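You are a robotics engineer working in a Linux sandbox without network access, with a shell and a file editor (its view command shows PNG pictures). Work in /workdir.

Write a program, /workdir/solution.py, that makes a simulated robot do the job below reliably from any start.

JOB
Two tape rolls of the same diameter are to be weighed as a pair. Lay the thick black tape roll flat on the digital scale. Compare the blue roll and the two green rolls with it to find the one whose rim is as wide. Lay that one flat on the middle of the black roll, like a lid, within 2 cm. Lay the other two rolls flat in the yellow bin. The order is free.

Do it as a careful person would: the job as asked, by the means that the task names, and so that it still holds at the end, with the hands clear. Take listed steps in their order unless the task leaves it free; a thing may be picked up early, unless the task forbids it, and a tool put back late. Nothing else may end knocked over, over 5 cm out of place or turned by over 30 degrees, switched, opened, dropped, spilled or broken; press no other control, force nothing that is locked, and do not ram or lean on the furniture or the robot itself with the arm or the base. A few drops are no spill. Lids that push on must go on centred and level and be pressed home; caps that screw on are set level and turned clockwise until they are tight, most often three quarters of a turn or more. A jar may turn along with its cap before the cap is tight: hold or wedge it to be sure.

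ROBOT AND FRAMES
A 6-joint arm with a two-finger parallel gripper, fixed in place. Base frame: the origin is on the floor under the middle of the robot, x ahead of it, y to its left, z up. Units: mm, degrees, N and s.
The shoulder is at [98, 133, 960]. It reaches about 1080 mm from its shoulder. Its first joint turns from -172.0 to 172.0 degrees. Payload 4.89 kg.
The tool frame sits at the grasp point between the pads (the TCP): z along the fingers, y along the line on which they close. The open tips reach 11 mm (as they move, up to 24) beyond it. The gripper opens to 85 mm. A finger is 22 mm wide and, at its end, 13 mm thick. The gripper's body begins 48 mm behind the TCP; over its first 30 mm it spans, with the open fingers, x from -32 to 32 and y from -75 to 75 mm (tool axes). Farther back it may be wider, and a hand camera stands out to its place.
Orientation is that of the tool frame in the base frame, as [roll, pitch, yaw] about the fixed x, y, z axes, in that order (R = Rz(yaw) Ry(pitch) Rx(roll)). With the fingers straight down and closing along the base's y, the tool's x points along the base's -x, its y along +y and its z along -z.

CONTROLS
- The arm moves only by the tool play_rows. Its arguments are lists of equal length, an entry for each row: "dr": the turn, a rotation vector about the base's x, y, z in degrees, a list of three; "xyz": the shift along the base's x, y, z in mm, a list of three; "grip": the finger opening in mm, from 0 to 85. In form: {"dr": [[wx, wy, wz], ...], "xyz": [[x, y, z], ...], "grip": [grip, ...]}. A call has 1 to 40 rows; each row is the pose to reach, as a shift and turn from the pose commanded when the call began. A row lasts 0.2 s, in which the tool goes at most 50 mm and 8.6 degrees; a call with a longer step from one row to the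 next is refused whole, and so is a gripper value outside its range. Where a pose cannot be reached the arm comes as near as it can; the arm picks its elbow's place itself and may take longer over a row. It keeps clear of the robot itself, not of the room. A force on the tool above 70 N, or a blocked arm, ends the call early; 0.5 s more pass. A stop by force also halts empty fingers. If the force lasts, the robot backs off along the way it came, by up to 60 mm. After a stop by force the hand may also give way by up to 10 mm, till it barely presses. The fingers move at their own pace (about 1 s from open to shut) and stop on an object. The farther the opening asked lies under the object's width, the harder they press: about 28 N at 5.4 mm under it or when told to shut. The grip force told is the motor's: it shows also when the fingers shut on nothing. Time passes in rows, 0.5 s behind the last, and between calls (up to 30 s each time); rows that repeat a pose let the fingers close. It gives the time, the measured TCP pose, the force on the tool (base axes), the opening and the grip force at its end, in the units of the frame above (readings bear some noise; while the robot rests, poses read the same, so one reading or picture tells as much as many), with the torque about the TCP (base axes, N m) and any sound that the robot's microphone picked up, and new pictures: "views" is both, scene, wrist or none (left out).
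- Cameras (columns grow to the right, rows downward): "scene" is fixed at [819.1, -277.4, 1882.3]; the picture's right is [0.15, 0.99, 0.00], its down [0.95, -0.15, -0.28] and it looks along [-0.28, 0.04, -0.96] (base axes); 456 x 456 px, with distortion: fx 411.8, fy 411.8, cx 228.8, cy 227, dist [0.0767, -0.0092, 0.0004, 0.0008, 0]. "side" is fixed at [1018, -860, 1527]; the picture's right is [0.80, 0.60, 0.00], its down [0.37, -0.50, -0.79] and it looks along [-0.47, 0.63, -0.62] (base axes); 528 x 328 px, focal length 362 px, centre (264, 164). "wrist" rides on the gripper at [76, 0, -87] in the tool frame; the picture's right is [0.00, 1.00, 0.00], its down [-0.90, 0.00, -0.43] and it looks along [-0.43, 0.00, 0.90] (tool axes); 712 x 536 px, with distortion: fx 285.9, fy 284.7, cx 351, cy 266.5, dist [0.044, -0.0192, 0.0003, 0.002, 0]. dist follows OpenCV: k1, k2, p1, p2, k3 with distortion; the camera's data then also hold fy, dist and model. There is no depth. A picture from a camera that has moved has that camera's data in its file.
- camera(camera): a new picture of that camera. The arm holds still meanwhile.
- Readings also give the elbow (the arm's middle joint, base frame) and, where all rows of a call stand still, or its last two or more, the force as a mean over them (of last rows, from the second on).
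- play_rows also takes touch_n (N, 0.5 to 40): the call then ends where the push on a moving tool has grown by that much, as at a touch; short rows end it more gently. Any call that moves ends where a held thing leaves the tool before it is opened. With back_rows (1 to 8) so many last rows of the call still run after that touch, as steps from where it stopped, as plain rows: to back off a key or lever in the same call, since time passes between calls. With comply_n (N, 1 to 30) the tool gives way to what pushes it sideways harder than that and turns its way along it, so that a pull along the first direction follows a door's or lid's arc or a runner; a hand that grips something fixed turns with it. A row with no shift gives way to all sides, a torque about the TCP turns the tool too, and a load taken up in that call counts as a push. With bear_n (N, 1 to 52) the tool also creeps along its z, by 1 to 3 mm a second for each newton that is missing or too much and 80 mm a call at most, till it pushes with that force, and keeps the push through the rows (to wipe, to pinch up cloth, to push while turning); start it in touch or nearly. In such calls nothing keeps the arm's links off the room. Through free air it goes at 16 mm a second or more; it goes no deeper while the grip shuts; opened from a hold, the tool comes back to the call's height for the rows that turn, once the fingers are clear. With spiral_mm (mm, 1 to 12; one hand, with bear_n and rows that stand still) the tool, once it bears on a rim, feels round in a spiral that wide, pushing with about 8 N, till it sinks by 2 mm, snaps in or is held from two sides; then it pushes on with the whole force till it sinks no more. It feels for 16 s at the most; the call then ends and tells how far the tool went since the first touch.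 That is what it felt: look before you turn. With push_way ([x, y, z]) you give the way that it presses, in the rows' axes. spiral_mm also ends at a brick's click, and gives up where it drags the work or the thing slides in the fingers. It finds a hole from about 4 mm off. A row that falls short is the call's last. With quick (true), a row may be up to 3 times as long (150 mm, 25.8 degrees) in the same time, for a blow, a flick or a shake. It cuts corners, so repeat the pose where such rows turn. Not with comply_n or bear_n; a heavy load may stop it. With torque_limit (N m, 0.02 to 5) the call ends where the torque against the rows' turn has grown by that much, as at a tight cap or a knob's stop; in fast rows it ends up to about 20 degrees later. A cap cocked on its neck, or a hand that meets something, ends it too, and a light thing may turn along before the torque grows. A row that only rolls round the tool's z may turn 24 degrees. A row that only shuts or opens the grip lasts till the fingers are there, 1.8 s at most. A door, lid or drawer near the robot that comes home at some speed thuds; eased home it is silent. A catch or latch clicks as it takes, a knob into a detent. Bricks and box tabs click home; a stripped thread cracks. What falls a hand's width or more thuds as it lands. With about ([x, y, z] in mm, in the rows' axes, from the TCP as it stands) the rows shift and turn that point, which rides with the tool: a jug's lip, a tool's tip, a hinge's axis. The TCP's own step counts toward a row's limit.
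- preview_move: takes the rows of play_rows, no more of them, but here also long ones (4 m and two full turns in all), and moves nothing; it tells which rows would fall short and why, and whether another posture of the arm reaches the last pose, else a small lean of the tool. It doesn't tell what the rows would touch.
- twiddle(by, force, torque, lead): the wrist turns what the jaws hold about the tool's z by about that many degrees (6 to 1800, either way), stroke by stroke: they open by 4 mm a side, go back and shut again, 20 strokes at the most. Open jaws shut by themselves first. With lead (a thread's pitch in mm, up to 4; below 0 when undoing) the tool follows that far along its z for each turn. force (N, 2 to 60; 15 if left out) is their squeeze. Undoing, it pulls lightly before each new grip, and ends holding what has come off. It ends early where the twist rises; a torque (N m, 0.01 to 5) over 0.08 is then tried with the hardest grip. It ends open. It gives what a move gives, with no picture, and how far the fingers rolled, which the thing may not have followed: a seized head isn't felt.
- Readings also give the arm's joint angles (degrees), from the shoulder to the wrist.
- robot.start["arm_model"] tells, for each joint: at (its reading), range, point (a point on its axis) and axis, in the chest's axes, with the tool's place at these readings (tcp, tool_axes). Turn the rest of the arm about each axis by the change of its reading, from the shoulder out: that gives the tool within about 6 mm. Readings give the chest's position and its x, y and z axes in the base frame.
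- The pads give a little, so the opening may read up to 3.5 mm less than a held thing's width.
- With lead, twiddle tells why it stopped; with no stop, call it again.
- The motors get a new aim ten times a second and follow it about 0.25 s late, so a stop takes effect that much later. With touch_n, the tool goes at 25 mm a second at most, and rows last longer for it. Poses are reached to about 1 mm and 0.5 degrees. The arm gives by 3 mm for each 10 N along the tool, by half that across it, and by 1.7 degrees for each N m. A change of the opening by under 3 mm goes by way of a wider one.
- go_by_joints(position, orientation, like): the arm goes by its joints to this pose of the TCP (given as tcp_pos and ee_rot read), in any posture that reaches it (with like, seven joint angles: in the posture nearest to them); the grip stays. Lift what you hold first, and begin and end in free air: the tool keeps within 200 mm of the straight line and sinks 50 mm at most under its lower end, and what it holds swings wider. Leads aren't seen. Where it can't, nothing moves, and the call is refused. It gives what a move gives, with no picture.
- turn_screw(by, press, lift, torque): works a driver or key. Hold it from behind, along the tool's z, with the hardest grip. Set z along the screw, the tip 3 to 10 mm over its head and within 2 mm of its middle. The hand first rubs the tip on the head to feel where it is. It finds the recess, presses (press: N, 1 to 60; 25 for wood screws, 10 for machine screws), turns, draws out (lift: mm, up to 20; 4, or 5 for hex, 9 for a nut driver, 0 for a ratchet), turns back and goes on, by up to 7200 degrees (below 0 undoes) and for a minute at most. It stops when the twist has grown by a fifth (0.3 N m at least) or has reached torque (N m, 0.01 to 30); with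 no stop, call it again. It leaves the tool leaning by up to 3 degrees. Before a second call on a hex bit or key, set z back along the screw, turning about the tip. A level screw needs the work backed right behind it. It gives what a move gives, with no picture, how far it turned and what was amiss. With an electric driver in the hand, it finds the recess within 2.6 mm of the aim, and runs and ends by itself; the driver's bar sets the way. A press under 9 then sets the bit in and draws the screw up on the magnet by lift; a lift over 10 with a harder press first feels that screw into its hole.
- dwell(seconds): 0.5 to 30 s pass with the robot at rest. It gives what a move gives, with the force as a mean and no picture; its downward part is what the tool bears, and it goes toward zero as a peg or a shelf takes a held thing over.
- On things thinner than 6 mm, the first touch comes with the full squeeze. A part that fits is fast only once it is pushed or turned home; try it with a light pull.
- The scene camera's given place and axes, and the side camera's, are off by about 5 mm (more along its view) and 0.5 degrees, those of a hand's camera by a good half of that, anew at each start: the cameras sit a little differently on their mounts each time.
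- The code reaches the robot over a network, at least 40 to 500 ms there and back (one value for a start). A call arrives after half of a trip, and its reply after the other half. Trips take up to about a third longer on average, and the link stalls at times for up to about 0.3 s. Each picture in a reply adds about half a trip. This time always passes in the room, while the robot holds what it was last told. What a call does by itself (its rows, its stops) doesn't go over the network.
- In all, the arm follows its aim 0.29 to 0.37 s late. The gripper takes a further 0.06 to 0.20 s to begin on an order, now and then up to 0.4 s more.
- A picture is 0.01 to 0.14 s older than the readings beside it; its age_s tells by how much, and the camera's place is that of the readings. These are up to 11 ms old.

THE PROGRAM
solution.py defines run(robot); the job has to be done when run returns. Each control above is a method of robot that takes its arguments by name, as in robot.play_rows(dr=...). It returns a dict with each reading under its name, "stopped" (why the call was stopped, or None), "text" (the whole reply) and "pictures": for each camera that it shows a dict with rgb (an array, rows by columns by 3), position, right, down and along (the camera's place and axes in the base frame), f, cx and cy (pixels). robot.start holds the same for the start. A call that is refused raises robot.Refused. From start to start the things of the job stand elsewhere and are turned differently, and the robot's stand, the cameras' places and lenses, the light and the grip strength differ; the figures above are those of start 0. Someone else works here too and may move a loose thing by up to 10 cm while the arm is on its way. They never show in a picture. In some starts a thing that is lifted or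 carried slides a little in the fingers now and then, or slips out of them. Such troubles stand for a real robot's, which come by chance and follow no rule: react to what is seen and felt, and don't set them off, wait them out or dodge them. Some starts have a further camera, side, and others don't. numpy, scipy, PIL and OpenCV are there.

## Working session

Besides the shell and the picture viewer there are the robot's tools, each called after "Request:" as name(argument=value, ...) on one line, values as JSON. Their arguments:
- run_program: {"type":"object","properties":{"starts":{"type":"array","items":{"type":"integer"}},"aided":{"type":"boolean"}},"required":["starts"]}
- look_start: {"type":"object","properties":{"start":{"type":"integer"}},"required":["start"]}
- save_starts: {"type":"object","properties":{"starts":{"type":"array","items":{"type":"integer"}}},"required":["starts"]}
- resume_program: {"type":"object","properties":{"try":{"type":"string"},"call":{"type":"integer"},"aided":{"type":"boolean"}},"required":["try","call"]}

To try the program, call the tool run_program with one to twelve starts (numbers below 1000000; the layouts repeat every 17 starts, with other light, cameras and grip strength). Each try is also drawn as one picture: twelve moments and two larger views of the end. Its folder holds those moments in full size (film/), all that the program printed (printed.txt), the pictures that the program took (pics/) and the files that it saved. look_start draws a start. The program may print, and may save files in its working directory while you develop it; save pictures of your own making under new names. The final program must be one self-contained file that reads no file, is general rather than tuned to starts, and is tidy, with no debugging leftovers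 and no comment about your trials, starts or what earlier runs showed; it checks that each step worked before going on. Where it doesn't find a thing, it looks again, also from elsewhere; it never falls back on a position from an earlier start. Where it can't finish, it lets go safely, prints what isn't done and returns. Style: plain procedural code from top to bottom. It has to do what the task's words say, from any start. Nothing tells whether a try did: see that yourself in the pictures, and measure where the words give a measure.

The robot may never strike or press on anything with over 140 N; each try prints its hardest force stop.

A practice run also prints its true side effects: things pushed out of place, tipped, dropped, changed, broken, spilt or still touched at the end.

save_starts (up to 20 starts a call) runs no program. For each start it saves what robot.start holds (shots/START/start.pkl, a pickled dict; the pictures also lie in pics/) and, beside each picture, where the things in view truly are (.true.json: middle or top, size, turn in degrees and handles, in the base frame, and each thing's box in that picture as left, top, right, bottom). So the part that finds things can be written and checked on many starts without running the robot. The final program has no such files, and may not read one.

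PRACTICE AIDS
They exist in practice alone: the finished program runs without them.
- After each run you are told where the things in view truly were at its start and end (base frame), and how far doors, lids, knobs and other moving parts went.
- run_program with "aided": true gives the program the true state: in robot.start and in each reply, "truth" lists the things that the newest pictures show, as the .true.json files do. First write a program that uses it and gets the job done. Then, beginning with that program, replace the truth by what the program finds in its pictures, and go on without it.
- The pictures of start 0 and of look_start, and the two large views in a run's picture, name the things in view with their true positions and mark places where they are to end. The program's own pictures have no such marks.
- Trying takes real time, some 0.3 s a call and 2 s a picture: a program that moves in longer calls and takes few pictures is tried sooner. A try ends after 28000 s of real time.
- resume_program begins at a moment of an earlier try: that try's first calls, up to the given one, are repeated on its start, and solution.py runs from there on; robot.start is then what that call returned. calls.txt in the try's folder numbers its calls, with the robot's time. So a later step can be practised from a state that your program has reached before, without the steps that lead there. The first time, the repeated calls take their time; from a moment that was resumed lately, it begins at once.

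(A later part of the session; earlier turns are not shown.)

View /workdir/runs/004_start0/film.png

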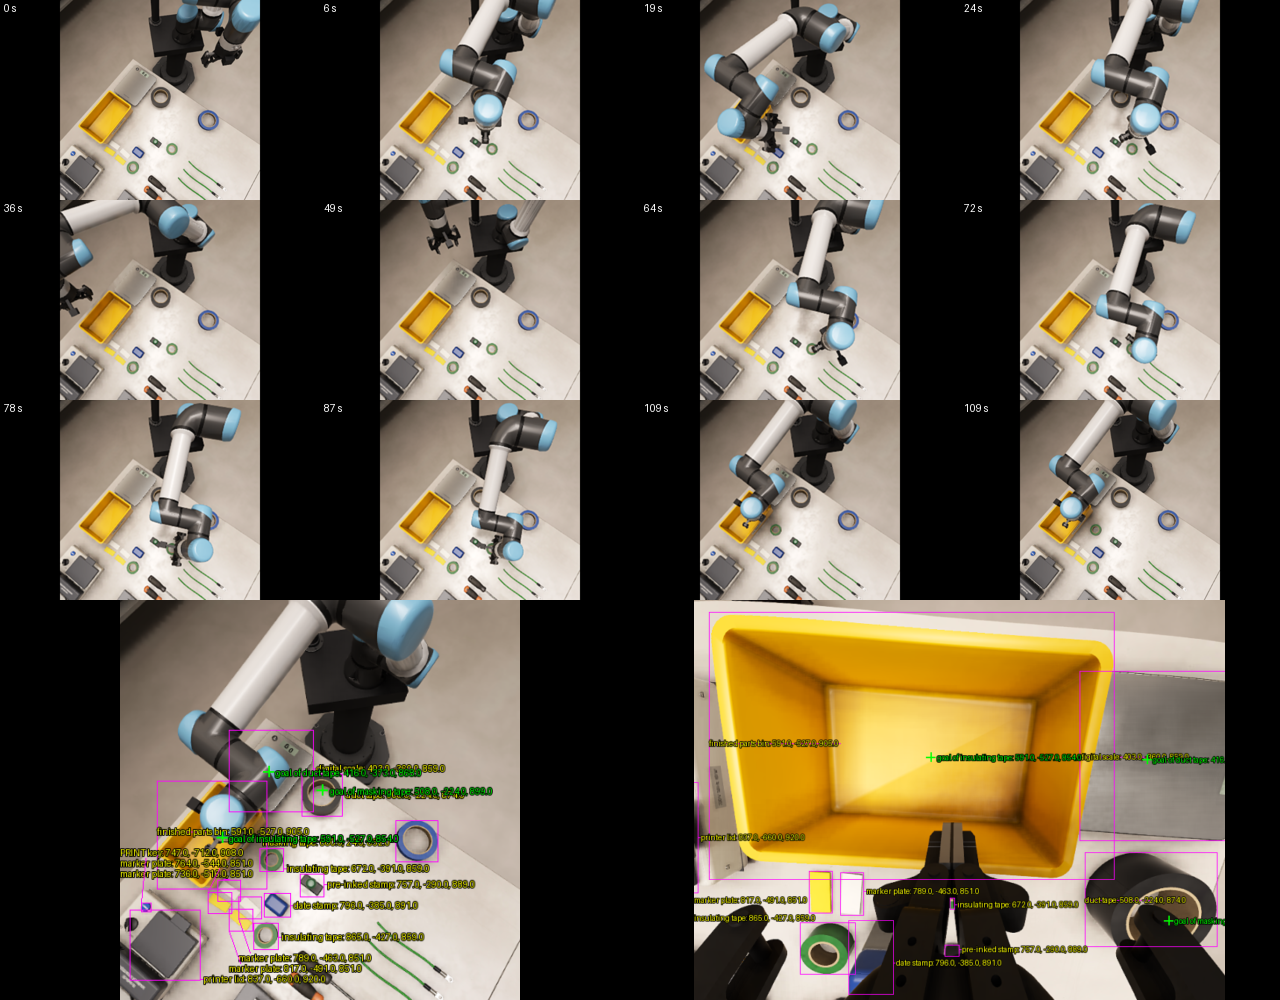

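```bash
cd /workdir && cat mk.sh && cat src/a_head.py src/b_pics.py
```

```text
#!/bin/bash
cd /workdir
if [ "$1" = final ]; then cat src/[a-z]_*.py | grep -v '"DEBUG' > solution.py; else cat src/[a-z]_*.py dev/wrap.py > solution.py; fi
python3 -m py_compile solution.py
"""Weighs two tape rolls of the same diameter as a pair and lays the other two in the bin.

All places are in the base frame, in mm and degrees. The hand's attitude is given by two angles:
yaw, the bearing of its camera side, and lean, by which that side is raised.
"""

import itertools
import warnings

import cv2
import numpy as np
from scipy.ndimage import distance_transform_edt, map_coordinates
from scipy.optimize import least_squares
from scipy.spatial.transform import Rotation

COLOURS = ("black", "blue", "green", "green")
ROUGH_BENCH = 850.0                     # only a level to begin the search on; the bench is measured
CARRY_HEIGHT = 135.0                    # of the lowest point of hand and load, over the bench

BIN_RIM = np.array([79.0, 121.5])       # half width and half length, outside
BIN_INSIDE = np.array([71.0, 113.5])
BIN_HEIGHT = 110.0
BIN_FLOOR = 4.0
SCALE_TOP = np.array([85.0, 110.0])     # half width and half length
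SCALE_HEIGHT = 18.0
SCALE_BUTTON = np.array([55.0, -87.0])  # from the scale's middle, in its own axes
SCALE_PAN = np.array([0.0, 18.0])

OPEN = 85.0
CARDBOARD = 3.2                         # thickness of a roll's core
CAMERA_PLACE = np.array([76.0, 0.0, -87.0])
CAMERA_AXES = np.array([[0.0, 1.0, 0.0], [-0.903, 0.0, -0.43], [-0.43, 0.0, 0.903]])


class Setback(Exception):
    """A step did not work out and has to be begun again."""


# ---------------------------------------------------------------- geometry

def ramp(value, low, high):
    return np.clip((value - low) / (high - low), 0.0, 1.0)


def length(vectors):
    return np.linalg.norm(vectors, axis=-1)


def unit(degrees):
    angle = np.radians(degrees)
    return np.stack([np.cos(angle), np.sin(angle)], -1)


def bearing(vectors):
    return np.degrees(np.arctan2(vectors[..., 1], vectors[..., 0]))


def at_height(xy, z):
    xy = np.asarray(xy, float)
    return np.concatenate([xy, np.broadcast_to(z, xy.shape[:-1])[..., None]], -1)


def grid(middle, half, step):
    steps = np.arange(-int(half / step), int(half / step) + 1) * step
    return np.stack(np.meshgrid(middle[0] + steps, middle[1] + steps, indexing="ij"), -1)


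def to_base(thing, local):
    return thing["xy"] + local @ unit(thing["yaw"] + np.array([0.0, 90.0]))


def to_local(thing, xy):
    return (xy - thing["xy"]) @ unit(thing["yaw"] + np.array([0.0, 90.0])).T


def on_level(eye, points, z):
    """Where the rays from the eye through the points meet the level z."""
    return eye + (points - eye) * (z - eye[..., 2:]) / (points[..., 2:] - eye[..., 2:])


def fit_circle(points, tolerance):
    """The circle through most of the points: its middle, its radius and which points are on it."""
    mean = points.mean(0)
    design = np.c_[2 * (points - mean), np.ones(len(points))]
    square = length(points - mean) ** 2
    picks = np.random.default_rng(0).integers(len(points), size=(80, 3))
    fits = np.einsum("nij,nj->ni", np.linalg.pinv(design[picks]), square[picks])
    for _ in range(3):
        radii = np.sqrt(np.abs(fits[:, 2] + length(fits[:, :2]) ** 2))
        off = np.abs(length(points - mean - fits[:, None, :2]) - radii[:, None])
        best = np.argmin(np.minimum(off, tolerance).sum(1))
        middle, radius, on = fits[best, :2] + mean, radii[best], off[best] < tolerance
        fits = np.linalg.lstsq(design[on], square[on], rcond=None)[0][None]
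    return middle, radius, on


# ---------------------------------------------------------------- pictures

def make_view(picture, mount=np.zeros(6)):
    """A white-balanced picture with its camera, corrected by the mount's shift and turn."""
    rgb = picture["rgb"].astype(np.float32)
    some = rgb.reshape(-1, 3)[::7]
    low, high = np.percentile(some.min(1), [60, 92])
    white = np.median(some[(some.min(1) >= low) & (some.min(1) <= high)], axis=0)
    axes = np.array([picture["right"], picture["down"], picture["along"]], float)
    return {"image": rgb / np.maximum(white, 1.0),
            "eye": picture["position"] + mount[:3] @ axes,
            "axes": Rotation.from_rotvec(mount[3:], degrees=True).as_matrix().T @ axes,
            "focal": np.array([picture["f"], picture.get("fy", picture["f"])]),
            "middle": np.array([picture["cx"], picture["cy"]]),
            "dist": picture.get("dist", np.zeros(5))}


def project(view, points):
    local = (points - view["eye"]) @ view["axes"].T
    depth = np.maximum(local[..., 2], 1.0)
    x, y = local[..., 0] / depth, local[..., 1] / depth
    k1, k2, p1, p2, k3 = view["dist"]
    rr = np.minimum(x * x + y * y, 2.6)
    gain = 1 + rr * (k1 + rr * (k2 + rr * k3))
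    bent = np.stack([x * gain + 2 * p1 * x * y + p2 * (rr + 2 * x * x),
                     y * gain + 2 * p2 * x * y + p1 * (rr + 2 * y * y)], -1)
    return bent * view["focal"] + view["middle"]


def sample(view, points, image=None):
    """What the picture shows at a table of points; NaN where they are outside it."""
    pixels = np.clip(project(view, points), -99, 9999).astype(np.float32)
    return cv2.remap(view["image"] if image is None else image, pixels, None, cv2.INTER_LINEAR,
                     borderMode=cv2.BORDER_CONSTANT, borderValue=(np.nan,) * 4)


def coolness(rgb):
    return (rgb[..., 1:].max(-1) - rgb[..., 0]) / (rgb.max(-1) + 0.03)


def warmth(rgb):
    return (rgb[..., 0] - rgb[..., 2]) / (rgb.max(-1) + 0.01)


def yellowness(rgb):
    return np.maximum(rgb[..., :2].min(-1) - rgb[..., 2], 0)


def tape_mask(rgb):
    dark = ramp(rgb.max(-1), 0.68, 0.54) * ramp(warmth(rgb), 0.3, 0.18)
    return np.nan_to_num(np.maximum(dark, ramp(coolness(rgb), 0.06, 0.16))).astype(np.float32)


def steepest(profiles, steps, either_way=False):
    """Place and slope of the steepest rise in each row of profiles."""
    slope = cv2.GaussianBlur(np.gradient(profiles, axis=1), (7, 1), 0)
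    slope = np.nan_to_num(np.abs(slope) if either_way else slope, nan=-1)
    peak = np.clip(slope.argmax(1), 1, len(steps) - 2)
    before, top, after = (slope[np.arange(len(slope)), peak + k] for k in (-1, 0, 1))
    shift = np.clip(0.5 * (before - after) / np.minimum(before - 2 * top + after, -1e-9), -1, 1)
    step = steps[1] - steps[0]
    return steps[peak] + shift * step, np.where((top >= before) & (top >= after), top, 0) / step


# ---------------------------------------------------------------- finding the rolls

def along_spokes(view, middle, spokes, radii, z):
    return sample(view, at_height(middle + spokes[:, None] * radii[:, None], z))


def rough_core_edge(view, middle, spokes, core, z):
    """On each spoke, the radius from which the tape's colour holds."""
    steps = core * np.linspace(0.6, 1.7, 56)
    rgb = along_spokes(view, middle, spokes, steps, z)
    tape = np.nanmedian(rgb[:, 26:34].reshape(-1, 3), axis=0)
    unlike = np.abs(rgb - tape).max(-1) + 0.7 * np.abs(warmth(rgb) - warmth(tape))
    unlike = ramp(np.nan_to_num(unlike, nan=0.16), 0.08, 0.24)
    fall = np.stack([unlike[:, i - 3:i].mean(1) - unlike[:, i:i + 12].mean(1) for i in range(3, 42)], 1)
    return steps[3 + fall.argmax(1)], fall.max(1) > 0.4


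def measure_ring(view, middle, core, z):
    """Fits the circle between a roll's tape and its cardboard core, as it shows on the level z."""
    spokes = unit(np.arange(0, 360, 5.0))
    pixel = length(at_height(middle, z) - view["eye"]) / view["focal"][0]
    for rough in (True, True, False, False):
        if rough:
            radii, good = rough_core_edge(view, middle, spokes, core, z)
            radii = radii - 0.5 * pixel
        else:
            steps = core + np.linspace(-1, 1, 21) * (1.6 + 0.7 * pixel)
            radii, slope = steepest(-along_spokes(view, middle, spokes, steps, z)[..., 0], steps)
            good = slope * max(pixel, 0.8) > 0.03
        if good.sum() < 30:
            return None
        tolerance = (1.2 if rough else 0.5) + 0.3 * pixel
        middle, core, on = fit_circle(middle + spokes[good] * radii[good, None], tolerance)
        if on.sum() < 30 or not 14 < core < 110:
            return None

    spokes = spokes[good][on]
    steps = core + np.array([-CARDBOARD / 2, 0.14 * core, 0.24 * core])
    shades = np.nanmedian(along_spokes(view, middle, spokes, steps, z), axis=0)
    card, tape = shades[0], shades[1:].mean(0)
    if not (tape_mask(tape) > 0.5 and card[0] > tape[0] + 0.08 and warmth(card) > warmth(tape) + 0.04):
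        return None
    colour = "black" if coolness(tape) < 0.14 else "blue" if tape[2] > tape[1] else "green"

    rim = np.nan
    far_side = spokes[spokes @ (middle - view["eye"][:2]) > 0]
    if len(far_side) > 8:
        steps = core * np.linspace(1.15, 2.1, 80)
        unlike = np.abs(along_spokes(view, middle, far_side, steps, z) - tape).max(-1)
        rim = np.median(steepest(np.minimum(unlike, 0.5), steps)[0])
    return {"colour": colour, "point": at_height(middle, z), "core": core, "rim": rim,
            "cover": len(spokes) / 72, "view": view}


def find_rings(view, middle, half, z):
    """The top faces of all flat-lying rolls in a square, as they show on the level z."""
    step = 2.0
    cells = grid(middle, half, step)
    mask = tape_mask(sample(view, at_height(cells, z)))
    best, size = np.zeros_like(mask), np.zeros_like(mask)
    for core in 15 * 1.09 ** np.arange(19):
        radius = length(grid((0, 0), 1.4 * core, step)) / core
        tape, hole = (radius > 1.05) & (radius < 1.33), (radius > 0.68) & (radius < 0.95)
        score = cv2.filter2D(mask, -1, tape / tape.sum() - hole / hole.sum())
        size[score > best] = core
        best = np.maximum(best, score)
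    peaks = np.argwhere((best > 0.36) & (best == cv2.dilate(best, np.ones((15, 15)))))
    rings = []
    for i, j in sorted(peaks, key=lambda peak: -best[tuple(peak)])[:25]:
        ring = measure_ring(view, cells[i, j], size[i, j], z)
        if ring and all(length(ring["point"] - other["point"]) > ring["core"] for other in rings):
            rings.append(ring)
    return rings


def ring_place(ring, core):
    """Where the top face is, if the core truly has this radius."""
    eye = ring["view"]["eye"]
    return eye + (ring["point"] - eye) * core / ring["core"]


def triangulate(rings, core):
    """The middle of the top face that these rings show, from their rays and sizes."""
    weight, moment = np.zeros((3, 3)), np.zeros(3)
    for ring in rings:
        ray = ring["point"] - ring["view"]["eye"]
        trust = (np.eye(3) - 0.98 * np.outer(ray, ray) / (ray @ ray)) * ring["cover"] ** 2
        weight += trust
        moment += trust @ ring_place(ring, core)
    return np.linalg.solve(weight, moment)


def group(rings, belong_together):
    groups = []
    for ring in rings:
        home = next((g for g in groups if g[-1]["colour"] == ring["colour"] and belong_together(g[-1], ring)), None)
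        if home is None:
            groups.append([ring])
        else:
            home.append(ring)
    return groups


def adjust(groups):
    """Solves for the hand camera's mount error together with each roll's top and core radius."""
    owner = np.concatenate([[k] * len(rings) for k, rings in enumerate(groups)])
    rings = sum(groups, [])
    eyes, axes = (np.array([ring["view"][key] for ring in rings]) for key in ("eye", "axes"))
    points, cores, cover = (np.array([ring[key] for ring in rings]) for key in ("point", "core", "cover"))
    rays = np.einsum("nij,nj->ni", axes, points - eyes)

    def misfit(x):
        turned = rays @ Rotation.from_rotvec(x[3:6], degrees=True).as_matrix().T
        eye, ray = eyes + x[:3] @ axes, np.einsum("ni,nij->nj", turned, axes)
        tops = x[6:].reshape(-1, 4)[owner]
        scale = (tops[:, 2] - eye[:, 2]) / ray[:, 2]
        off = np.c_[(eye + ray * scale[:, None] - tops[:, :3])[:, :2], cores * scale - tops[:, 3]]
        return np.r_[x[:3] / 6, x[3:6] / 0.6, (off * cover[:, None] ** 2).ravel() / 0.4]

    guess = np.concatenate([np.zeros(6)] + [np.r_[g[-1]["point"], g[-1]["core"]] for g in groups])
    fit = least_squares(misfit, least_squares(misfit, guess, loss="soft_l1").x, loss="cauchy", f_scale=2)
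    return fit.x[:6], fit.x[6:].reshape(-1, 4), length(fit.fun[6:].reshape(-1, 3)) * 0.4


# ---------------------------------------------------------------- finding the bin and the scale

def bin_evidence(rgb, step):
    """For each cell, how well the rim of an unturned bin fits around it."""
    yellow = np.nan_to_num(yellowness(rgb))
    sides = []
    for axis, sign in itertools.product((0, 1), (-1, 1)):
        fall = ramp(-sign * np.gradient(yellow, axis=axis), 0.02, 0.1)
        sides.append(side_mean(fall, BIN_RIM, axis, sign, step))
    inside = cv2.blur(ramp(yellow, 0.1, 0.25), tuple(int(2 * half / step) for half in BIN_INSIDE[::-1]))
    return np.mean(sides, axis=0) * np.minimum(inside / 0.7, 1)


def scale_evidence(rgb, step):
    """For each cell, how well an unturned scale fits: outline, dark button and a bare pan."""
    grey = np.log(rgb.mean(-1) + 0.1)
    slopes = np.nan_to_num(np.abs(np.gradient(grey)))
    sides = [side_mean(ramp(slopes[axis] - slopes[1 - axis], 0.003, 0.025), SCALE_TOP, axis, sign, step)
             for axis, sign in itertools.product((0, 1), (-1, 1))]
    clutter = np.nan_to_num(ramp(slopes.max(0), 0.03, 0.06) + ramp(np.ptp(rgb, axis=-1), 0.18, 0.3), nan=0.3)
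    clutter = cv2.blur((clutter + np.nan_to_num(ramp(grey, -1.0, -1.4))).astype(np.float32), (int(130 / step),) * 2)
    grey = np.nan_to_num(grey)
    spot = cv2.blur(grey, (int(14 / step),) * 2)
    around = cv2.blur(grey, (int(34 / step),) * 2)
    button = cv2.dilate(ramp(around - spot, 0.05, 0.2), np.ones((3, 3)))
    return (0.7 * np.mean(sides, axis=0) + 0.3 * shifted(button, SCALE_BUTTON / step)
            - 1.5 * shifted(clutter, SCALE_PAN / step))


def shifted(image, offset):
    return np.roll(image, -np.round(offset).astype(int), axis=(0, 1))


def side_mean(image, half, axis, sign, step):
    """For each cell, the mean of the image along one side of a rectangle around it."""
    along = int(2 * (half[1 - axis] - 15) / step)
    mean = cv2.blur(cv2.dilate(image, np.ones((2, 2))), (along, 1) if axis == 0 else (1, along))
    return shifted(mean, np.eye(2)[axis] * sign * half[axis] / step)


def search_outline(view, middle, half, z, evidence):
    """The place and turn in a square at which the evidence for a thing with its top at z is best."""
    step = 3.0
    cells = grid(middle, half, step)
    rgb = sample(view, at_height(cells, z))
    centre = len(cells) // 2
    best = {"score": -np.inf}
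    for yaw in range(0, 360, 4):
        turn = cv2.getRotationMatrix2D((centre, centre), -yaw, 1.0)
        score = evidence(cv2.warpAffine(rgb, turn, rgb.shape[:2], borderValue=(np.nan,) * 4), step)
        if score.max() > best["score"]:
            cell = np.array(np.unravel_index(score.argmax(), score.shape))
            xy = to_base({"xy": np.asarray(middle), "yaw": yaw}, (cell - centre) * step)
            best = {"xy": xy, "yaw": float(yaw), "top": z, "score": score.max()}
    return best


def fit_outline(views, thing, half, is_bin, free_top=False):
    """Fits a rectangular top to the edges near it; None where too little of it shows there."""
    sides = list(itertools.product((0, 1), (-1, 1)))
    normals = np.repeat([np.eye(2)[axis] * sign for axis, sign in sides], 20, axis=0)
    places = normals * half + np.abs(normals[:, ::-1]) * (half - 22) * np.tile(np.linspace(-1, 1, 20), 4)[:, None]
    x = np.r_[thing["xy"], thing["yaw"], thing["top"]]
    for reach in (16.0, 8.0, 5.0):
        steps = np.linspace(-reach, reach, 33)
        eyes, points, index = [], [], []
        for view in views:
            rgb = sample(view, at_height(to_base(thing, places[:, None] + normals[:, None] * steps[:, None]), x[3]))
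            off, slope = steepest(-yellowness(rgb) if is_bin else np.log(rgb.mean(-1) + 0.1), steps, not is_bin)
            good = (slope > (0.025 if is_bin else 0.008)) & (np.nan_to_num(rgb.max(-1))[:, [0, -1]].min(1) > 0.22)
            points.extend(at_height(to_base(thing, places + normals * off[:, None]), x[3])[good])
            eyes.extend([view["eye"]] * good.sum())
            index.extend(np.flatnonzero(good))
        if len(index) < 16:
            return None
        eyes, points, start = np.array(eyes), np.array(points), x.copy()

        def misfit(x):
            local = to_local({"xy": x[:2], "yaw": x[2]}, on_level(eyes, points, x[3])[:, :2])
            stay = (x - start) * [0.03, 0.03, 0.03, 0.03 if free_top else 30]
            return np.r_[((local - places[index]) * normals[index]).sum(1), stay]

        x = least_squares(misfit, x, loss="cauchy", f_scale=reach / 5).x
        thing = {"xy": x[:2], "yaw": x[2], "top": x[3]}
    on = np.abs(misfit(x)[:-4]) < (1.8 if is_bin else 2.5)
    counts = np.bincount(np.array(index)[on] // 20, minlength=4)
    if on.mean() < 0.55 or min(counts[:2].sum(), counts[2:].sum()) < 6:
        return None
    return thing
```

```bash
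cd /workdir && cat src/c_arm.py src/d_world.py
```

```text
# ---------------------------------------------------------------- the arm

def tool_axes(yaw, lean):
    """The tool's x, y and z as columns."""
    yaw, lean = np.broadcast_arrays(yaw, lean)
    heading, tilt = unit(yaw), unit(lean)
    x = at_height(heading * tilt[..., :1], tilt[..., 1])
    z = at_height(heading * tilt[..., 1:], -tilt[..., 0])
    return np.stack([x, np.cross(z, x), z], -1)


def make_arm(robot):
    """The arm's state, with the lengths of its links taken from its model."""
    model = robot.start["arm_model"]
    points, axes = np.array(model["point"]), np.array(model["axis"])
    arm = {"robot": robot, "mount": np.zeros(6), "grip": OPEN, "bench": ROUGH_BENCH, "hold": None,
           "root": points[0] + robot.start["chest position"],
           "span": length(np.cross(points[[3, 4]] - points[[1, 3]], axes[1])).sum(),
           "aside": (points[5] - points[0]) @ axes[1],
           "wrist": length(np.cross(points[6] - points[5], axes[6])),
           "hand": (model["tcp"] - points[5]) @ axes[6]}
    take_readings(arm, robot.start)
    arm["home"] = (arm["tcp"], arm["yaw"], arm["lean"])
    return arm


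def take_readings(arm, reply):
    turn = Rotation.from_euler("xyz", reply["ee_rot"], degrees=True)
    side = turn.as_matrix()[:, 0]
    wound = reply["joint angles"][0] + 180 - reply["joint angles"][-1]
    arm.update(tcp=np.array(reply["tcp_pos"], float), turn=turn, width=reply["grip_width"],
               yaw=wound + (bearing(side) - wound + 180) % 360 - 180, lean=np.degrees(np.arcsin(side[2])))


def posture(arm, tcp, yaw, lean):
    """How far the arm is stretched (1: straight) and how far its last joint is rolled."""
    along = tool_axes(yaw, lean)[..., 2]
    wrist = tcp - arm["hand"] * along - arm["root"]
    swing = bearing(wrist) - np.degrees(np.arcsin(np.minimum(arm["aside"] / length(wrist[..., :2]), 1)))
    shoulder = at_height(unit(swing + 90), 0.0)
    link = np.cross(along, shoulder)
    forearm_end = wrist - arm["wrist"] * link / length(link)[..., None] - arm["aside"] * shoulder
    return length(forearm_end) / arm["span"], swing + 180 - yaw


def reachable(arm, tcp, yaw, lean):
    stretch, roll = posture(arm, tcp, yaw, lean)
    return (stretch < 0.99) & (stretch > 0.35) & (np.abs(roll) < 162)


def pulled_in(arm, tcp, yaw, lean):
    """The nearest place toward the robot that the arm reaches."""
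    places = tcp - np.arange(0.0, 400)[:, None] * at_height(unit(bearing(tcp - arm["root"])), 0.0)
    return places[np.argmax(posture(arm, places, yaw, lean)[0] < 0.992)]


def play(arm, poses, **options):
    """Runs through poses of (tcp, yaw, lean) in one call and returns the reply."""
    turns = [Rotation.from_matrix(tool_axes(yaw, lean)) * arm["turn"].inv() for _, yaw, lean in poses]
    reply = arm["robot"].play_rows(dr=[turn.as_rotvec(degrees=True).tolist() for turn in turns],
                                   xyz=[(tcp - arm["tcp"]).tolist() for tcp, _, _ in poses],
                                   grip=[float(arm["grip"])] * len(poses), **options)
    take_readings(arm, reply)
    return reply


def move(arm, tcp, yaw=None, lean=None):
    """Goes straight through free air, starting and stopping gently."""
    start = np.r_[arm["tcp"], arm["yaw"], arm["lean"]]
    way = np.r_[tcp, arm["yaw"] if yaw is None else yaw, arm["lean"] if lean is None else lean] - start
    step, turn = (30.0, 6.5) if arm["hold"] else (42.0, 7.5)
    rows = 1.5 * max(length(way[:3]) / step, length(way[3:]) / turn) + 1
    legs = int(np.ceil(rows / 32))
    for leg in range(legs):
        share = np.linspace(0, 1, int(np.ceil(rows / legs)) + 1)[1:]
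        states = start + way * (leg + np.r_[share * share * (3 - 2 * share), 1])[:, None] / legs
        reply = play(arm, [(pulled_in(arm, state[:3], *state[3:]), *state[3:]) for state in states])
        if reply["stopped"]:
            raise Setback("a move was stopped: " + reply["stopped"])


def rise(arm):
    """Goes straight up until hand and load pass over everything on the bench."""
    below = 25.0 if arm["hold"] is None else max(25.0, -(arm["turn"].apply(arm["hold"]["top"])[2] - arm["hold"]["height"]))
    z = arm["bench"] + CARRY_HEIGHT + below
    if arm["tcp"][2] < z - 5:
        move(arm, at_height(arm["tcp"][:2], z))
    return z


def travel(arm, tcp, yaw, lean):
    """Goes to the place, or to over it if it lies lower than the height for carrying."""
    z = rise(arm)
    move(arm, at_height(tcp[:2], max(tcp[2], z)), yaw, lean)


def feel(arm, tcp, yaw, lean, step, force):
    """Goes straight to the place, but stops at a touch; tells whether it was stopped."""
    rows = int(np.clip(length(tcp - arm["tcp"]) / step, 2, 38))
    places = np.linspace(arm["tcp"], tcp, rows + 1)[1:]
    reply = play(arm, [(pulled_in(arm, place, yaw, lean), yaw, lean) for place in places], touch_n=force)
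    return bool(reply["stopped"])


def set_grip(arm, opening):
    arm["grip"] = float(np.clip(opening, 0, OPEN))
    still = [[0.0, 0.0, 0.0]] * 3
    take_readings(arm, arm["robot"].play_rows(dr=still, xyz=still, grip=[arm["grip"]] * 3))


def hand_view(arm):
    return make_view(arm["robot"].camera(camera="wrist")["pictures"]["wrist"], arm["mount"])


def scene_view(arm):
    return make_view(arm["robot"].camera(camera="scene")["pictures"]["scene"])


def look_at(arm, spot, offset=(0.0, 0.0), height=330.0, yaw=None):
    """Brings the hand camera over the spot, shifted by the offset, and takes a picture of it."""
    spot = at_height(spot[:2], arm["bench"])
    yaws, leans, pulls = np.meshgrid(np.arange(-100.0, 380, 10), np.arange(0.0, 36, 5), np.arange(0.0, 500, 20))
    inward = -unit(bearing(spot - arm["root"]))
    eyes = at_height(spot[:2] + offset + pulls[..., None] * inward, spot[2] + height)
    axes = tool_axes(yaws, leans)
    places = eyes - axes @ CAMERA_PLACE
    seen = np.einsum("...i,...ij->...j", spot - eyes, axes) @ CAMERA_AXES.T
    across, down = (np.degrees(np.arctan2(seen[..., k], seen[..., 2])) for k in (0, 1))
    cost = (np.abs(yaws - (arm["yaw"] if yaw is None else yaw)) / 40 + pulls / 15
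            + ((down + 17) / 7) ** 2 + (across / 25) ** 2)
    cost[~reachable(arm, places, yaws, leans)] = np.inf
    best = np.unravel_index(cost.argmin(), cost.shape)
    travel(arm, places[best], yaws[best], leans[best])
    return hand_view(arm)


def look_around(arm, spot):
    """Three pictures of the spot, from different sides."""
    inward = bearing(arm["root"][:2] - spot[:2])
    return [look_at(arm, spot, 95 * unit(inward + turn)) for turn in (0.0, 110.0, -110.0)]


# ---------------------------------------------------------------- knowing where things are

def aim_point(view, z):
    return on_level(view["eye"], view["eye"] + view["axes"][2], z)[:2]


def overview(arm):
    """A picture from the scene camera, with the arm out of its way."""
    travel(arm, *arm["home"])
    return scene_view(arm)


def sweep_spots(arm, middle):
    """Spots from which the hand camera covers the work area, the nearest to the middle first."""
    spots = grid(middle, 440, 220).reshape(-1, 2)
    spots = spots[np.abs(length(spots - arm["root"][:2]) - 720) < 260]
    return spots[np.argsort(length(spots - middle))][:10]


def find_station(arm, world, name, view=None):
    """Finds the bin or the scale: first roughly, then from close above."""
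    is_bin = name == "bin"
    half, height, evidence = (BIN_RIM, BIN_HEIGHT, bin_evidence) if is_bin else (SCALE_TOP, SCALE_HEIGHT, scale_evidence)
    z = arm["bench"] + height
    searches = itertools.chain(
        [(view, world["middle"], 600)] if view else [],
        ((overview(arm), world["middle"], 600) for _ in range(1)),
        ((look_at(arm, spot, height=480), spot, 330) for spot in sweep_spots(arm, world["middle"])))
    for wide_view, middle, reach in searches:
        rough = search_outline(wide_view, middle, reach, z, evidence)
        if rough["score"] < 0.72:
            continue
        views = [look_at(arm, rough["xy"], side * unit(rough["yaw"] + 90), 380) for side in (-45, 45)]
        near = search_outline(views[0], rough["xy"], 210, z, evidence)
        for guess in ([near] if near["score"] > 0.8 else []) + [rough]:
            thing = fit_outline(views, guess, half, is_bin, free_top=is_bin)
            if thing:
                world[name] = thing
                return views
    raise Setback(f"the {name} is not found")


def pick_out(groups):
    """Of the groups seen from two places or more, the last seen for each roll of the job."""
    groups = sorted((g for g in groups if len(g) >= 2), key=lambda g: (-g[-1]["when"], -len(g)))
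    return [g for colour in dict.fromkeys(COLOURS)
            for g in [g for g in groups if g[0]["colour"] == colour][:COLOURS.count(colour)]]


def survey(arm, world):
    """Finds and measures everything, and corrects the hand camera's mount on the way."""
    level = ROUGH_BENCH + 25
    scene = make_view(arm["robot"].start["pictures"]["scene"])
    world["middle"] = aim_point(scene, level)
    spots = [ring["point"][:2] for ring in find_rings(scene, world["middle"], 650, level) if ring["cover"] > 0.6]
    middle = np.mean(spots, axis=0) if spots else world["middle"]
    inward = bearing(arm["root"][:2] - middle)
    rings = []

    def note(view, spot):
        when = 1 + max((ring["when"] for ring in rings), default=0)
        rings.extend(dict(ring, when=when) for ring in find_rings(view, spot, 400, level) if ring["cover"] > 0.6)
        return group(rings, lambda a, b: length(a["point"] - b["point"]) < 15 + 1.2 * a["core"])

    for turn, shift in ((100, 100), (10, 120), (-60, -100), (-140, 110), (-140, -130)):
        groups = note(look_at(arm, middle, shift * unit(inward + turn), 390, inward + turn), middle)
    for spot in itertools.chain(spots, sweep_spots(arm, world["middle"])):
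        sure = [g for g in pick_out(groups) if len(g) >= 3]
        if len(sure) == len(COLOURS):
            break
        if all(length(g[-1]["point"][:2] - spot) > 45 for g in sure):
            for view in look_around(arm, spot):
                groups = note(view, spot)
    groups = pick_out(groups)
    if len(groups) < len(COLOURS):
        raise Setback("not all four rolls are found")

    mount, tops, misfit = adjust(groups)
    arm["mount"] = arm["mount"] + mount
    world["rolls"] = []
    for rings_of_roll, top in zip(groups, tops):
        rim = top[3] * np.nanmedian([ring["rim"] / ring["core"] for ring in rings_of_roll])
        world["rolls"].append({"colour": rings_of_roll[0]["colour"], "top": top[:3], "core": top[3], "rim": rim})
    print("DEBUG mount", mount.round(2), [len(g) for g in groups], misfit.max().round(2))

    arm["bench"] = tops[:, 2].min() - 20
    find_station(arm, world, "bin", scene)
    arm["bench"] = world["bin"]["top"] - BIN_HEIGHT
    find_station(arm, world, "scale", scene)
    for roll in world["rolls"]:
        roll["height"] = roll["top"][2] - arm["bench"]


def sightings(views, roll, spot, half):
    """The tops of all rolls like this one that the views show near the spot, the nearest first."""
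    rings = [ring for view in views for ring in find_rings(view, spot, half, roll["top"][2])
             if ring["colour"] == roll["colour"] and abs(ring_place(ring, roll["core"])[2] - roll["top"][2]) < 110]
    groups = group(rings, lambda a, b: length(ring_place(a, roll["core"]) - ring_place(b, roll["core"])) < 16)
    tops = [triangulate(g, roll["core"]) for g in groups]
    return sorted(tops, key=lambda top: length(top[:2] - spot[:2]))


def in_bin(world, xy):
    return bool((np.abs(to_local(world["bin"], xy[:2])) < BIN_INSIDE).all())


def locate(arm, world, roll):
    """Looks for the roll where it was, then all over the bench; returns close pictures of it."""
    twins = [other["top"] for other in world["rolls"] if other is not roll and other["colour"] == roll["colour"]]

    def candidates(views, spot, half):
        return [top for top in sightings(views, roll, spot, half) if all(length(top - twin) > 30 for twin in twins)]

    def leads():
        yield roll["top"]
        yield from candidates([overview(arm)], world["middle"], 650)
        for spot in sweep_spots(arm, roll["top"][:2]):
            yield from candidates([look_at(arm, spot, height=420)], spot, 330)

    for spot in leads():
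        for _ in range(3):
            views = look_around(arm, spot)
            tops = candidates(views, spot, 200)
            if not tops:
                break
            roll["top"] = tops[0]
            if length(tops[0][:2] - spot[:2]) < 30:
                return views
            spot = tops[0]
    raise Setback(f"the {roll['colour']} roll is not found")
```

```bash
cd /workdir && cat src/e_plan.py src/f_job.py dev/wrap.py dev/data.py dev/mont.py; ls runs dev
```

```text
# ---------------------------------------------------------------- room for the hand

def tip_reach(opening):
    """How far the finger tips reach beyond the TCP."""
    return np.interp(opening, [20, 40, 62, 85], [24, 22, 18, 11])


def hand_points(*openings):
    """Points on the fingers, links, body and camera, in the tool frame."""
    boxes = [((-19, 19), (45, 75), (-95, -34)), ((-32, 32), (0, 42), (-98, -48)), ((-38, 38), (0, 28), (-160, -98)),
             ((-54, -31), (0, 17), (-121, -82)), ((62, 98), (0, 14), (-114, -92)), ((78, 88), (0, 14), (-92, -82))]
    for opening in openings:
        inner, tip = opening / 2, tip_reach(opening)
        boxes += [((-11, 11), (inner, inner + 13), (tip - 38, tip)),
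                  ((-18, 18), (inner, min(inner + 32, 75)), (-48, tip - 38))]
    points = [point for box in boxes for point in itertools.product(
        *[np.linspace(low, high, int((high - low) / 16) + 2) for low, high in box])]
    return np.r_[points, np.multiply(points, [1, -1, 1])]


def bin_clearance(world, points):
    """The distance of each point from the bin's walls."""
    local = np.abs(to_local(world["bin"], points[..., :2]))
    beside = np.maximum((BIN_INSIDE - local).min(-1), (local - BIN_RIM).max(-1))
    above = points[..., 2] - world["bin"]["top"]
    return np.where(above > 0, np.hypot(above, np.maximum(beside, 0)), beside)


def roll_clearance(roll, points):
    beside = length(points[..., :2] - roll["top"][:2]) - roll["rim"]
    above = points[..., 2] - roll["top"][2]
    return np.where(above > 0, np.hypot(above, np.maximum(beside, 0)), beside)


def map_clutter(arm, views, roll):
    """Distances to whatever stands around the roll: all space is taken that no view sees bare bench through."""
    step = 4.0
    cells = grid(roll["top"], 150, step)
    levels = arm["bench"] + np.arange(4, 180, step)
    taken = np.ones(cells.shape[:2] + levels.shape, bool)
    for view in views:
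        rgb = view["image"]
        bench = np.nanpercentile(sample(view, at_height(cells, arm["bench"])).min(-1), 70)
        bare = (rgb.min(-1) > 0.62 * bench) & (np.ptp(rgb, axis=-1) < 0.2 * rgb.max(-1))
        solid = ~bare & (yellowness(rgb) < 0.3 * rgb.max(-1))
        solid = cv2.morphologyEx(solid.astype(np.float32), cv2.MORPH_CLOSE, np.ones((11, 11)))
        for k, z in enumerate(levels):
            taken[..., k] &= ~(sample(view, at_height(cells, z), solid) < 0.3)
    taken[length(cells - roll["top"][:2]) < roll["rim"] + 7] = False
    taken = np.maximum.accumulate(taken[..., ::-1], axis=-1)[..., ::-1]
    taken[0, 0, 0] = True
    return {"corner": np.r_[cells[0, 0], levels[0]], "step": step, "taken": taken,
            "distance": distance_transform_edt(~taken) * step - step / 2}


def clutter_clearance(clutter, points):
    cells = np.moveaxis((points - clutter["corner"]) / clutter["step"], -1, 0)
    return map_coordinates(clutter["distance"], cells, order=1, mode="nearest")


def make_hold(roll, lean, side):
    """A grip on the roll: across it (side 0), or on its wall with one finger in the hole (side 1 or -1)."""
    hole = roll["core"] - CARDBOARD + 0.0
    width = roll["rim"] - hole + 1.5 if side else 2 * roll["rim"]
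    cos, sin = unit(lean)
    depth = min(roll["height"] - 3.5 - 11 * abs(sin), 30.0)
    contact = np.array([0.0, side * (roll["rim"] - width / 2), tip_reach(width) - depth / 2 / cos])
    return {"top": contact + np.array([sin, 0.0, -cos]) * depth / 2, "lean": lean, "width": width,
            "height": roll["height"], "rim": roll["rim"]}


def plan_grip(arm, world, roll, clutter, lean_costs):
    """The grip and yaw that leave the hand the most room, at a lean that suits the goal."""
    yaws = np.arange(-100.0, 380, 5)
    best = (-np.inf, None, None)
    for lean, side in itertools.product(lean_costs, (0,) if 2 * roll["rim"] + 16 < OPEN else (1, -1)):
        hold = make_hold(roll, lean, side)
        axes = tool_axes(yaws, lean)
        places = roll["top"] - axes @ hold["top"]
        hand = hand_points(hold["width"], min(hold["width"] + 18, OPEN))
        points = places[:, None] + hand @ axes.transpose(0, 2, 1)
        room = np.minimum(clutter_clearance(clutter, points), bin_clearance(world, points)).min(1)
        score = np.minimum(room, 13) + 0.1 * np.minimum(room, 40) - lean_costs[lean] - np.abs(yaws - arm["yaw"]) / 150
        score[~(reachable(arm, places, yaws, lean) & reachable(arm, places + [0, 0, 85], yaws, lean))] = -np.inf
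        if score.max() > best[0]:
            best = (score.max(), hold, yaws[score.argmax()], room[score.argmax()])
    if best[1] is None:
        raise Setback(f"the {roll['colour']} roll is out of reach")
    print("DEBUG grip", roll["colour"], "lean", best[1]["lean"], "yaw", best[2], "room %.1f" % best[3])
    return best[1], best[2]


def plan_on_top(arm, world, hold, top):
    """The yaw for laying the held roll down with its top at this place."""
    yaws = np.arange(-100.0, 380, 5)
    axes = tool_axes(yaws, hold["lean"])
    places = top - axes @ hold["top"]
    points = places[:, None] + hand_points(hold["width"] + 18) @ axes.transpose(0, 2, 1)
    score = np.minimum(bin_clearance(world, points).min(1), 30) - np.abs(yaws - arm["yaw"]) / 40
    score[~(reachable(arm, places, yaws, hold["lean"]) & reachable(arm, places + [0, 0, 85], yaws, hold["lean"]))] = -np.inf
    return yaws[score.argmax()]


def plan_in_bin(arm, world, hold, inside, leave_room):
    """The place and yaw in the bin with the most room, sparing some for a next roll if need be."""
    box = world["bin"]
    local = grid((0, 0), BIN_INSIDE[1], 3.0).reshape(-1, 2)
    edge = (BIN_INSIDE - np.abs(local)).min(1) - hold["rim"]
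    spots = at_height(to_base(box, local[edge > 2]), arm["bench"] + BIN_FLOOR + hold["height"])
    hand = hand_points(hold["width"], hold["width"] + 9)
    options = []
    for yaw in box["yaw"] % 180 + np.add.outer([-180, 0, 180, 360], np.arange(-40, 41, 10)).ravel():
        axes = tool_axes(yaw, hold["lean"])
        places = spots - axes @ hold["top"]
        fits = reachable(arm, places, yaw, hold["lean"]) & reachable(arm, places + [0, 0, 120], yaw, hold["lean"])
        points = places[fits, None] + hand @ axes.T
        room = np.minimum(bin_clearance(world, points).min(1), edge[edge > 2][fits])
        for other in inside:
            gap = length(spots[fits, :2] - other["top"][:2]) - other["rim"] - hold["rim"]
            room = np.minimum(room, np.minimum(gap, roll_clearance(other, points).min(1)))
        fingers = points[:, np.argsort(-hand[:, 2])[:24]]
        options += [option for option in zip(room, spots[fits], itertools.repeat(yaw), fingers) if option[0] > 1]
    if not options:
        return None
    room, tops, yaws, fingers = (np.array(column) for column in zip(*options))
    score = room.copy()
    if leave_room:
        for top in np.unique(tops, axis=0):
            first = {"top": top, "rim": hold["rim"]}
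            gap = np.minimum(length(tops - top) - 2 * hold["rim"], roll_clearance(first, fingers).min(1))
            here = (tops == top).all(1)
            score[here] = np.minimum(room[here], np.minimum(room, gap).max() - 1)
    best = np.argmax(score + 0.1 * room - np.abs(yaws - arm["yaw"]) / 200)
    print("DEBUG bin", to_local(box, tops[best, :2]).round(), "yaw %.0f room %.1f pair %.1f" % (yaws[best], room[best], score[best]))
    return tops[best], yaws[best]


# ---------------------------------------------------------------- handling a roll

BIN_LEANS = {14: 0, 11: 0.3, 17: 0.6, 8: 1.5, 20: 2.5, 5: 7, 24: 7}
STACK_LEANS = {0: 0, 8: 1, -8: 1, 16: 2, 24: 4, 32: 6}


def pick_up(arm, world, roll, lean_costs):
    views = locate(arm, world, roll)
    clutter = map_clutter(arm, views, roll)
    hold, yaw = plan_grip(arm, world, roll, clutter, lean_costs)
    lean = hold["lean"]
    axes = tool_axes(yaw, lean)
    arm["grip"] = min(hold["width"] + 18, OPEN)
    tcp = roll["top"] - axes @ hold["top"]
    travel(arm, tcp, yaw, lean)
    feel(arm, tcp + [0, 0, 55], yaw, lean, 10, 5)
    view = hand_view(arm)
    print("DEBUG hover", [(top - roll["top"]).round(1) for top in sightings([view], roll, roll["top"], 130)])
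    if feel(arm, tcp, yaw, lean, 4, 4):
        raise Setback("touched")
    print("DEBUG at grip", (arm["tcp"] - tcp).round(1))
    set_grip(arm, 0)
    print("DEBUG width", arm["width"], hold["width"])
    arm["hold"] = hold
    rise(arm)
    hand_view(arm)


def lay_down(arm, roll, top, yaw):
    hold = arm["hold"]
    lean = hold["lean"]
    tcp = top - tool_axes(yaw, lean) @ hold["top"]
    travel(arm, tcp, yaw, lean)
    hand_view(arm)
    print("DEBUG over", (arm["tcp"] - tcp).round(1), arm["width"])
    if not feel(arm, tcp + [0, 0, 8], yaw, lean, 5, 4):
        feel(arm, tcp - [0, 0, 8], yaw, lean, 1.2, 2.5)
    print("DEBUG down", (arm["tcp"] - tcp).round(1))
    set_grip(arm, hold["width"] + 9)
    arm["hold"] = None
    roll["top"] = top
    rise(arm)
    arm["grip"] = OPEN


def run(robot):
    warnings.simplefilter("ignore")
    arm, world = make_arm(robot), {}
    survey(arm, world)
    print("DEBUG", arm["bench"], [(r["colour"], r["top"].round(1), round(r["rim"], 1), round(r["height"], 1)) for r in world["rolls"]], world["bin"], world["scale"])
    black, *others = world["rolls"]
    others.sort(key=lambda roll: abs(roll["rim"] - black["rim"]))
    lid, *rest = others
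    inside = []
    for roll in rest:
        pick_up(arm, world, roll, BIN_LEANS)
        lay_down(arm, roll, *plan_in_bin(arm, world, arm["hold"], inside, not inside))
        inside.append(roll)
    pick_up(arm, world, black, STACK_LEANS)
    top = at_height(to_base(world["scale"], SCALE_PAN), world["scale"]["top"] + black["height"])
    lay_down(arm, black, top, plan_on_top(arm, world, arm["hold"], top))
    pick_up(arm, world, lid, STACK_LEANS)
    top = black["top"] + [0, 0, lid["height"]]
    lay_down(arm, lid, top, plan_on_top(arm, world, arm["hold"], top))
    look_at(arm, top)
    look_at(arm, world["bin"]["xy"])
    travel(arm, *arm["home"])


# ======== development wrapper
import sys as _sys, time as _time, traceback as _tb, builtins as _b
_log = None
def print(*a, **k):
    t = " ".join(str(x) for x in a)
    _log.write(t + "\n"); _log.flush()
    if not t.startswith("DEBUG") and not t.startswith("#"): _b.print(t)
class _Spy:
    def __init__(s, r): s.r = r; s.start = r.start; s.Refused = r.Refused; s.n = 0; s.seen = {}
    def __getattr__(s, name):
        def call(**k):
            o = getattr(s.r, name)(**k); s.n += 1
            if name == "play_rows":
                print("#", s.n, "t%.0f" % o["clock"], len(k["xyz"]), "rows g%.0f" % k["grip"][-1], "touch" if "touch_n" in k else "", o["tcp_pos"], "w", o["grip_width"], "F", o["wrist_force"], "M", o["moment"], o["stopped"] or "",
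                      [l for l in o["text"].split("\n") if l.split(":")[0] not in ("clock","tcp_pos","ee_rot","wrist_force","moment","grip_width","grasp_force","joint angles","elbow","chest position","chest axes","mean force","joints allow a turn about the tool's z of","truth")] or "")
            else: print("#", s.n, name, k)
            if o.get("truth") and o.get("pictures"):
                print("#   truth", [(t["name"][:4], t.get("centre", t.get("top")), t.get("tilt")) for t in o["truth"] if "tape" in t["name"] or t["name"] in ("done bin", "digital scale pan")])
            return o
        return call
_run = run
def run(robot):
    global _log
    _log = open("log.txt", "w"); t = _time.time()
    try: _run(_Spy(robot))
    except Exception: print(_tb.format_exc()[-700:])
    print("DEBUG real %.0f cpu %.0f" % (_time.time() - t, _time.process_time()))
import pickle,json,glob,numpy as np
def things(s):
    return json.load(open(f'/workdir/shots/{s%17}/pics/000_scene.true.json'))['things']
def rolls(s):
    nm={'duct tape':'black','masking tape':'blue','insulating tape':'green'}
    return [(nm[t['name']],np.array(t['centre'][:2]),t['size'][0]/2,t['foot_top_z'][1]) for t in things(s) if t['name'] in nm]
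def starts():
    for f in sorted(glob.glob('/workdir/shots/*/start.pkl'),key=lambda f:int(f.split('/')[-2])):
        yield int(f.split('/')[-2]),pickle.load(open(f,'rb'))
def views():
    for f in sorted(glob.glob('/workdir/runs/003_start*/views.pkl')):
        yield int(f.split('/')[-2].split('start')[1]),pickle.load(open(f,'rb'))
import pickle,sys,numpy as np,cv2
def mont(ims,cols,out,scale=1):
    h=max(i.shape[0] for i in ims);w=max(i.shape[1] for i in ims)
    rows=(len(ims)+cols-1)//cols
    M=np.zeros((rows*h,cols*w,3),np.uint8)
    for k,i in enumerate(ims): M[k//cols*h:k//cols*h+i.shape[0],k%cols*w:k%cols*w+i.shape[1]]=i
    if scale!=1: M=cv2.resize(M,None,fx=scale,fy=scale,interpolation=cv2.INTER_AREA)
    cv2.imwrite(out,M[...,::-1])
if __name__=='__main__':
    cam=sys.argv[1];ss=list(map(int,sys.argv[4:]))
    ims=[]
    for s in ss:
        d=pickle.load(open(f'shots/{s}/start.pkl','rb'))
        i=np.ascontiguousarray(d['pictures'][cam]['rgb']);cv2.putText(i,str(s),(5,20),0,.7,(255,0,0),2);ims.append(i)
    mont(ims,int(sys.argv[2]),sys.argv[3])
dev:
ba.py
base.py
binfit.py
c.py
data.py
g.py
m1.png
m2.png
m3.png
mont.py
t1.py
t2.py
t3.py
t4.py
vis.py
wrap.py

runs:
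002_start0
003_start1
003_start11
003_start12
003_start16
003_start4
003_start6
004_start0
```

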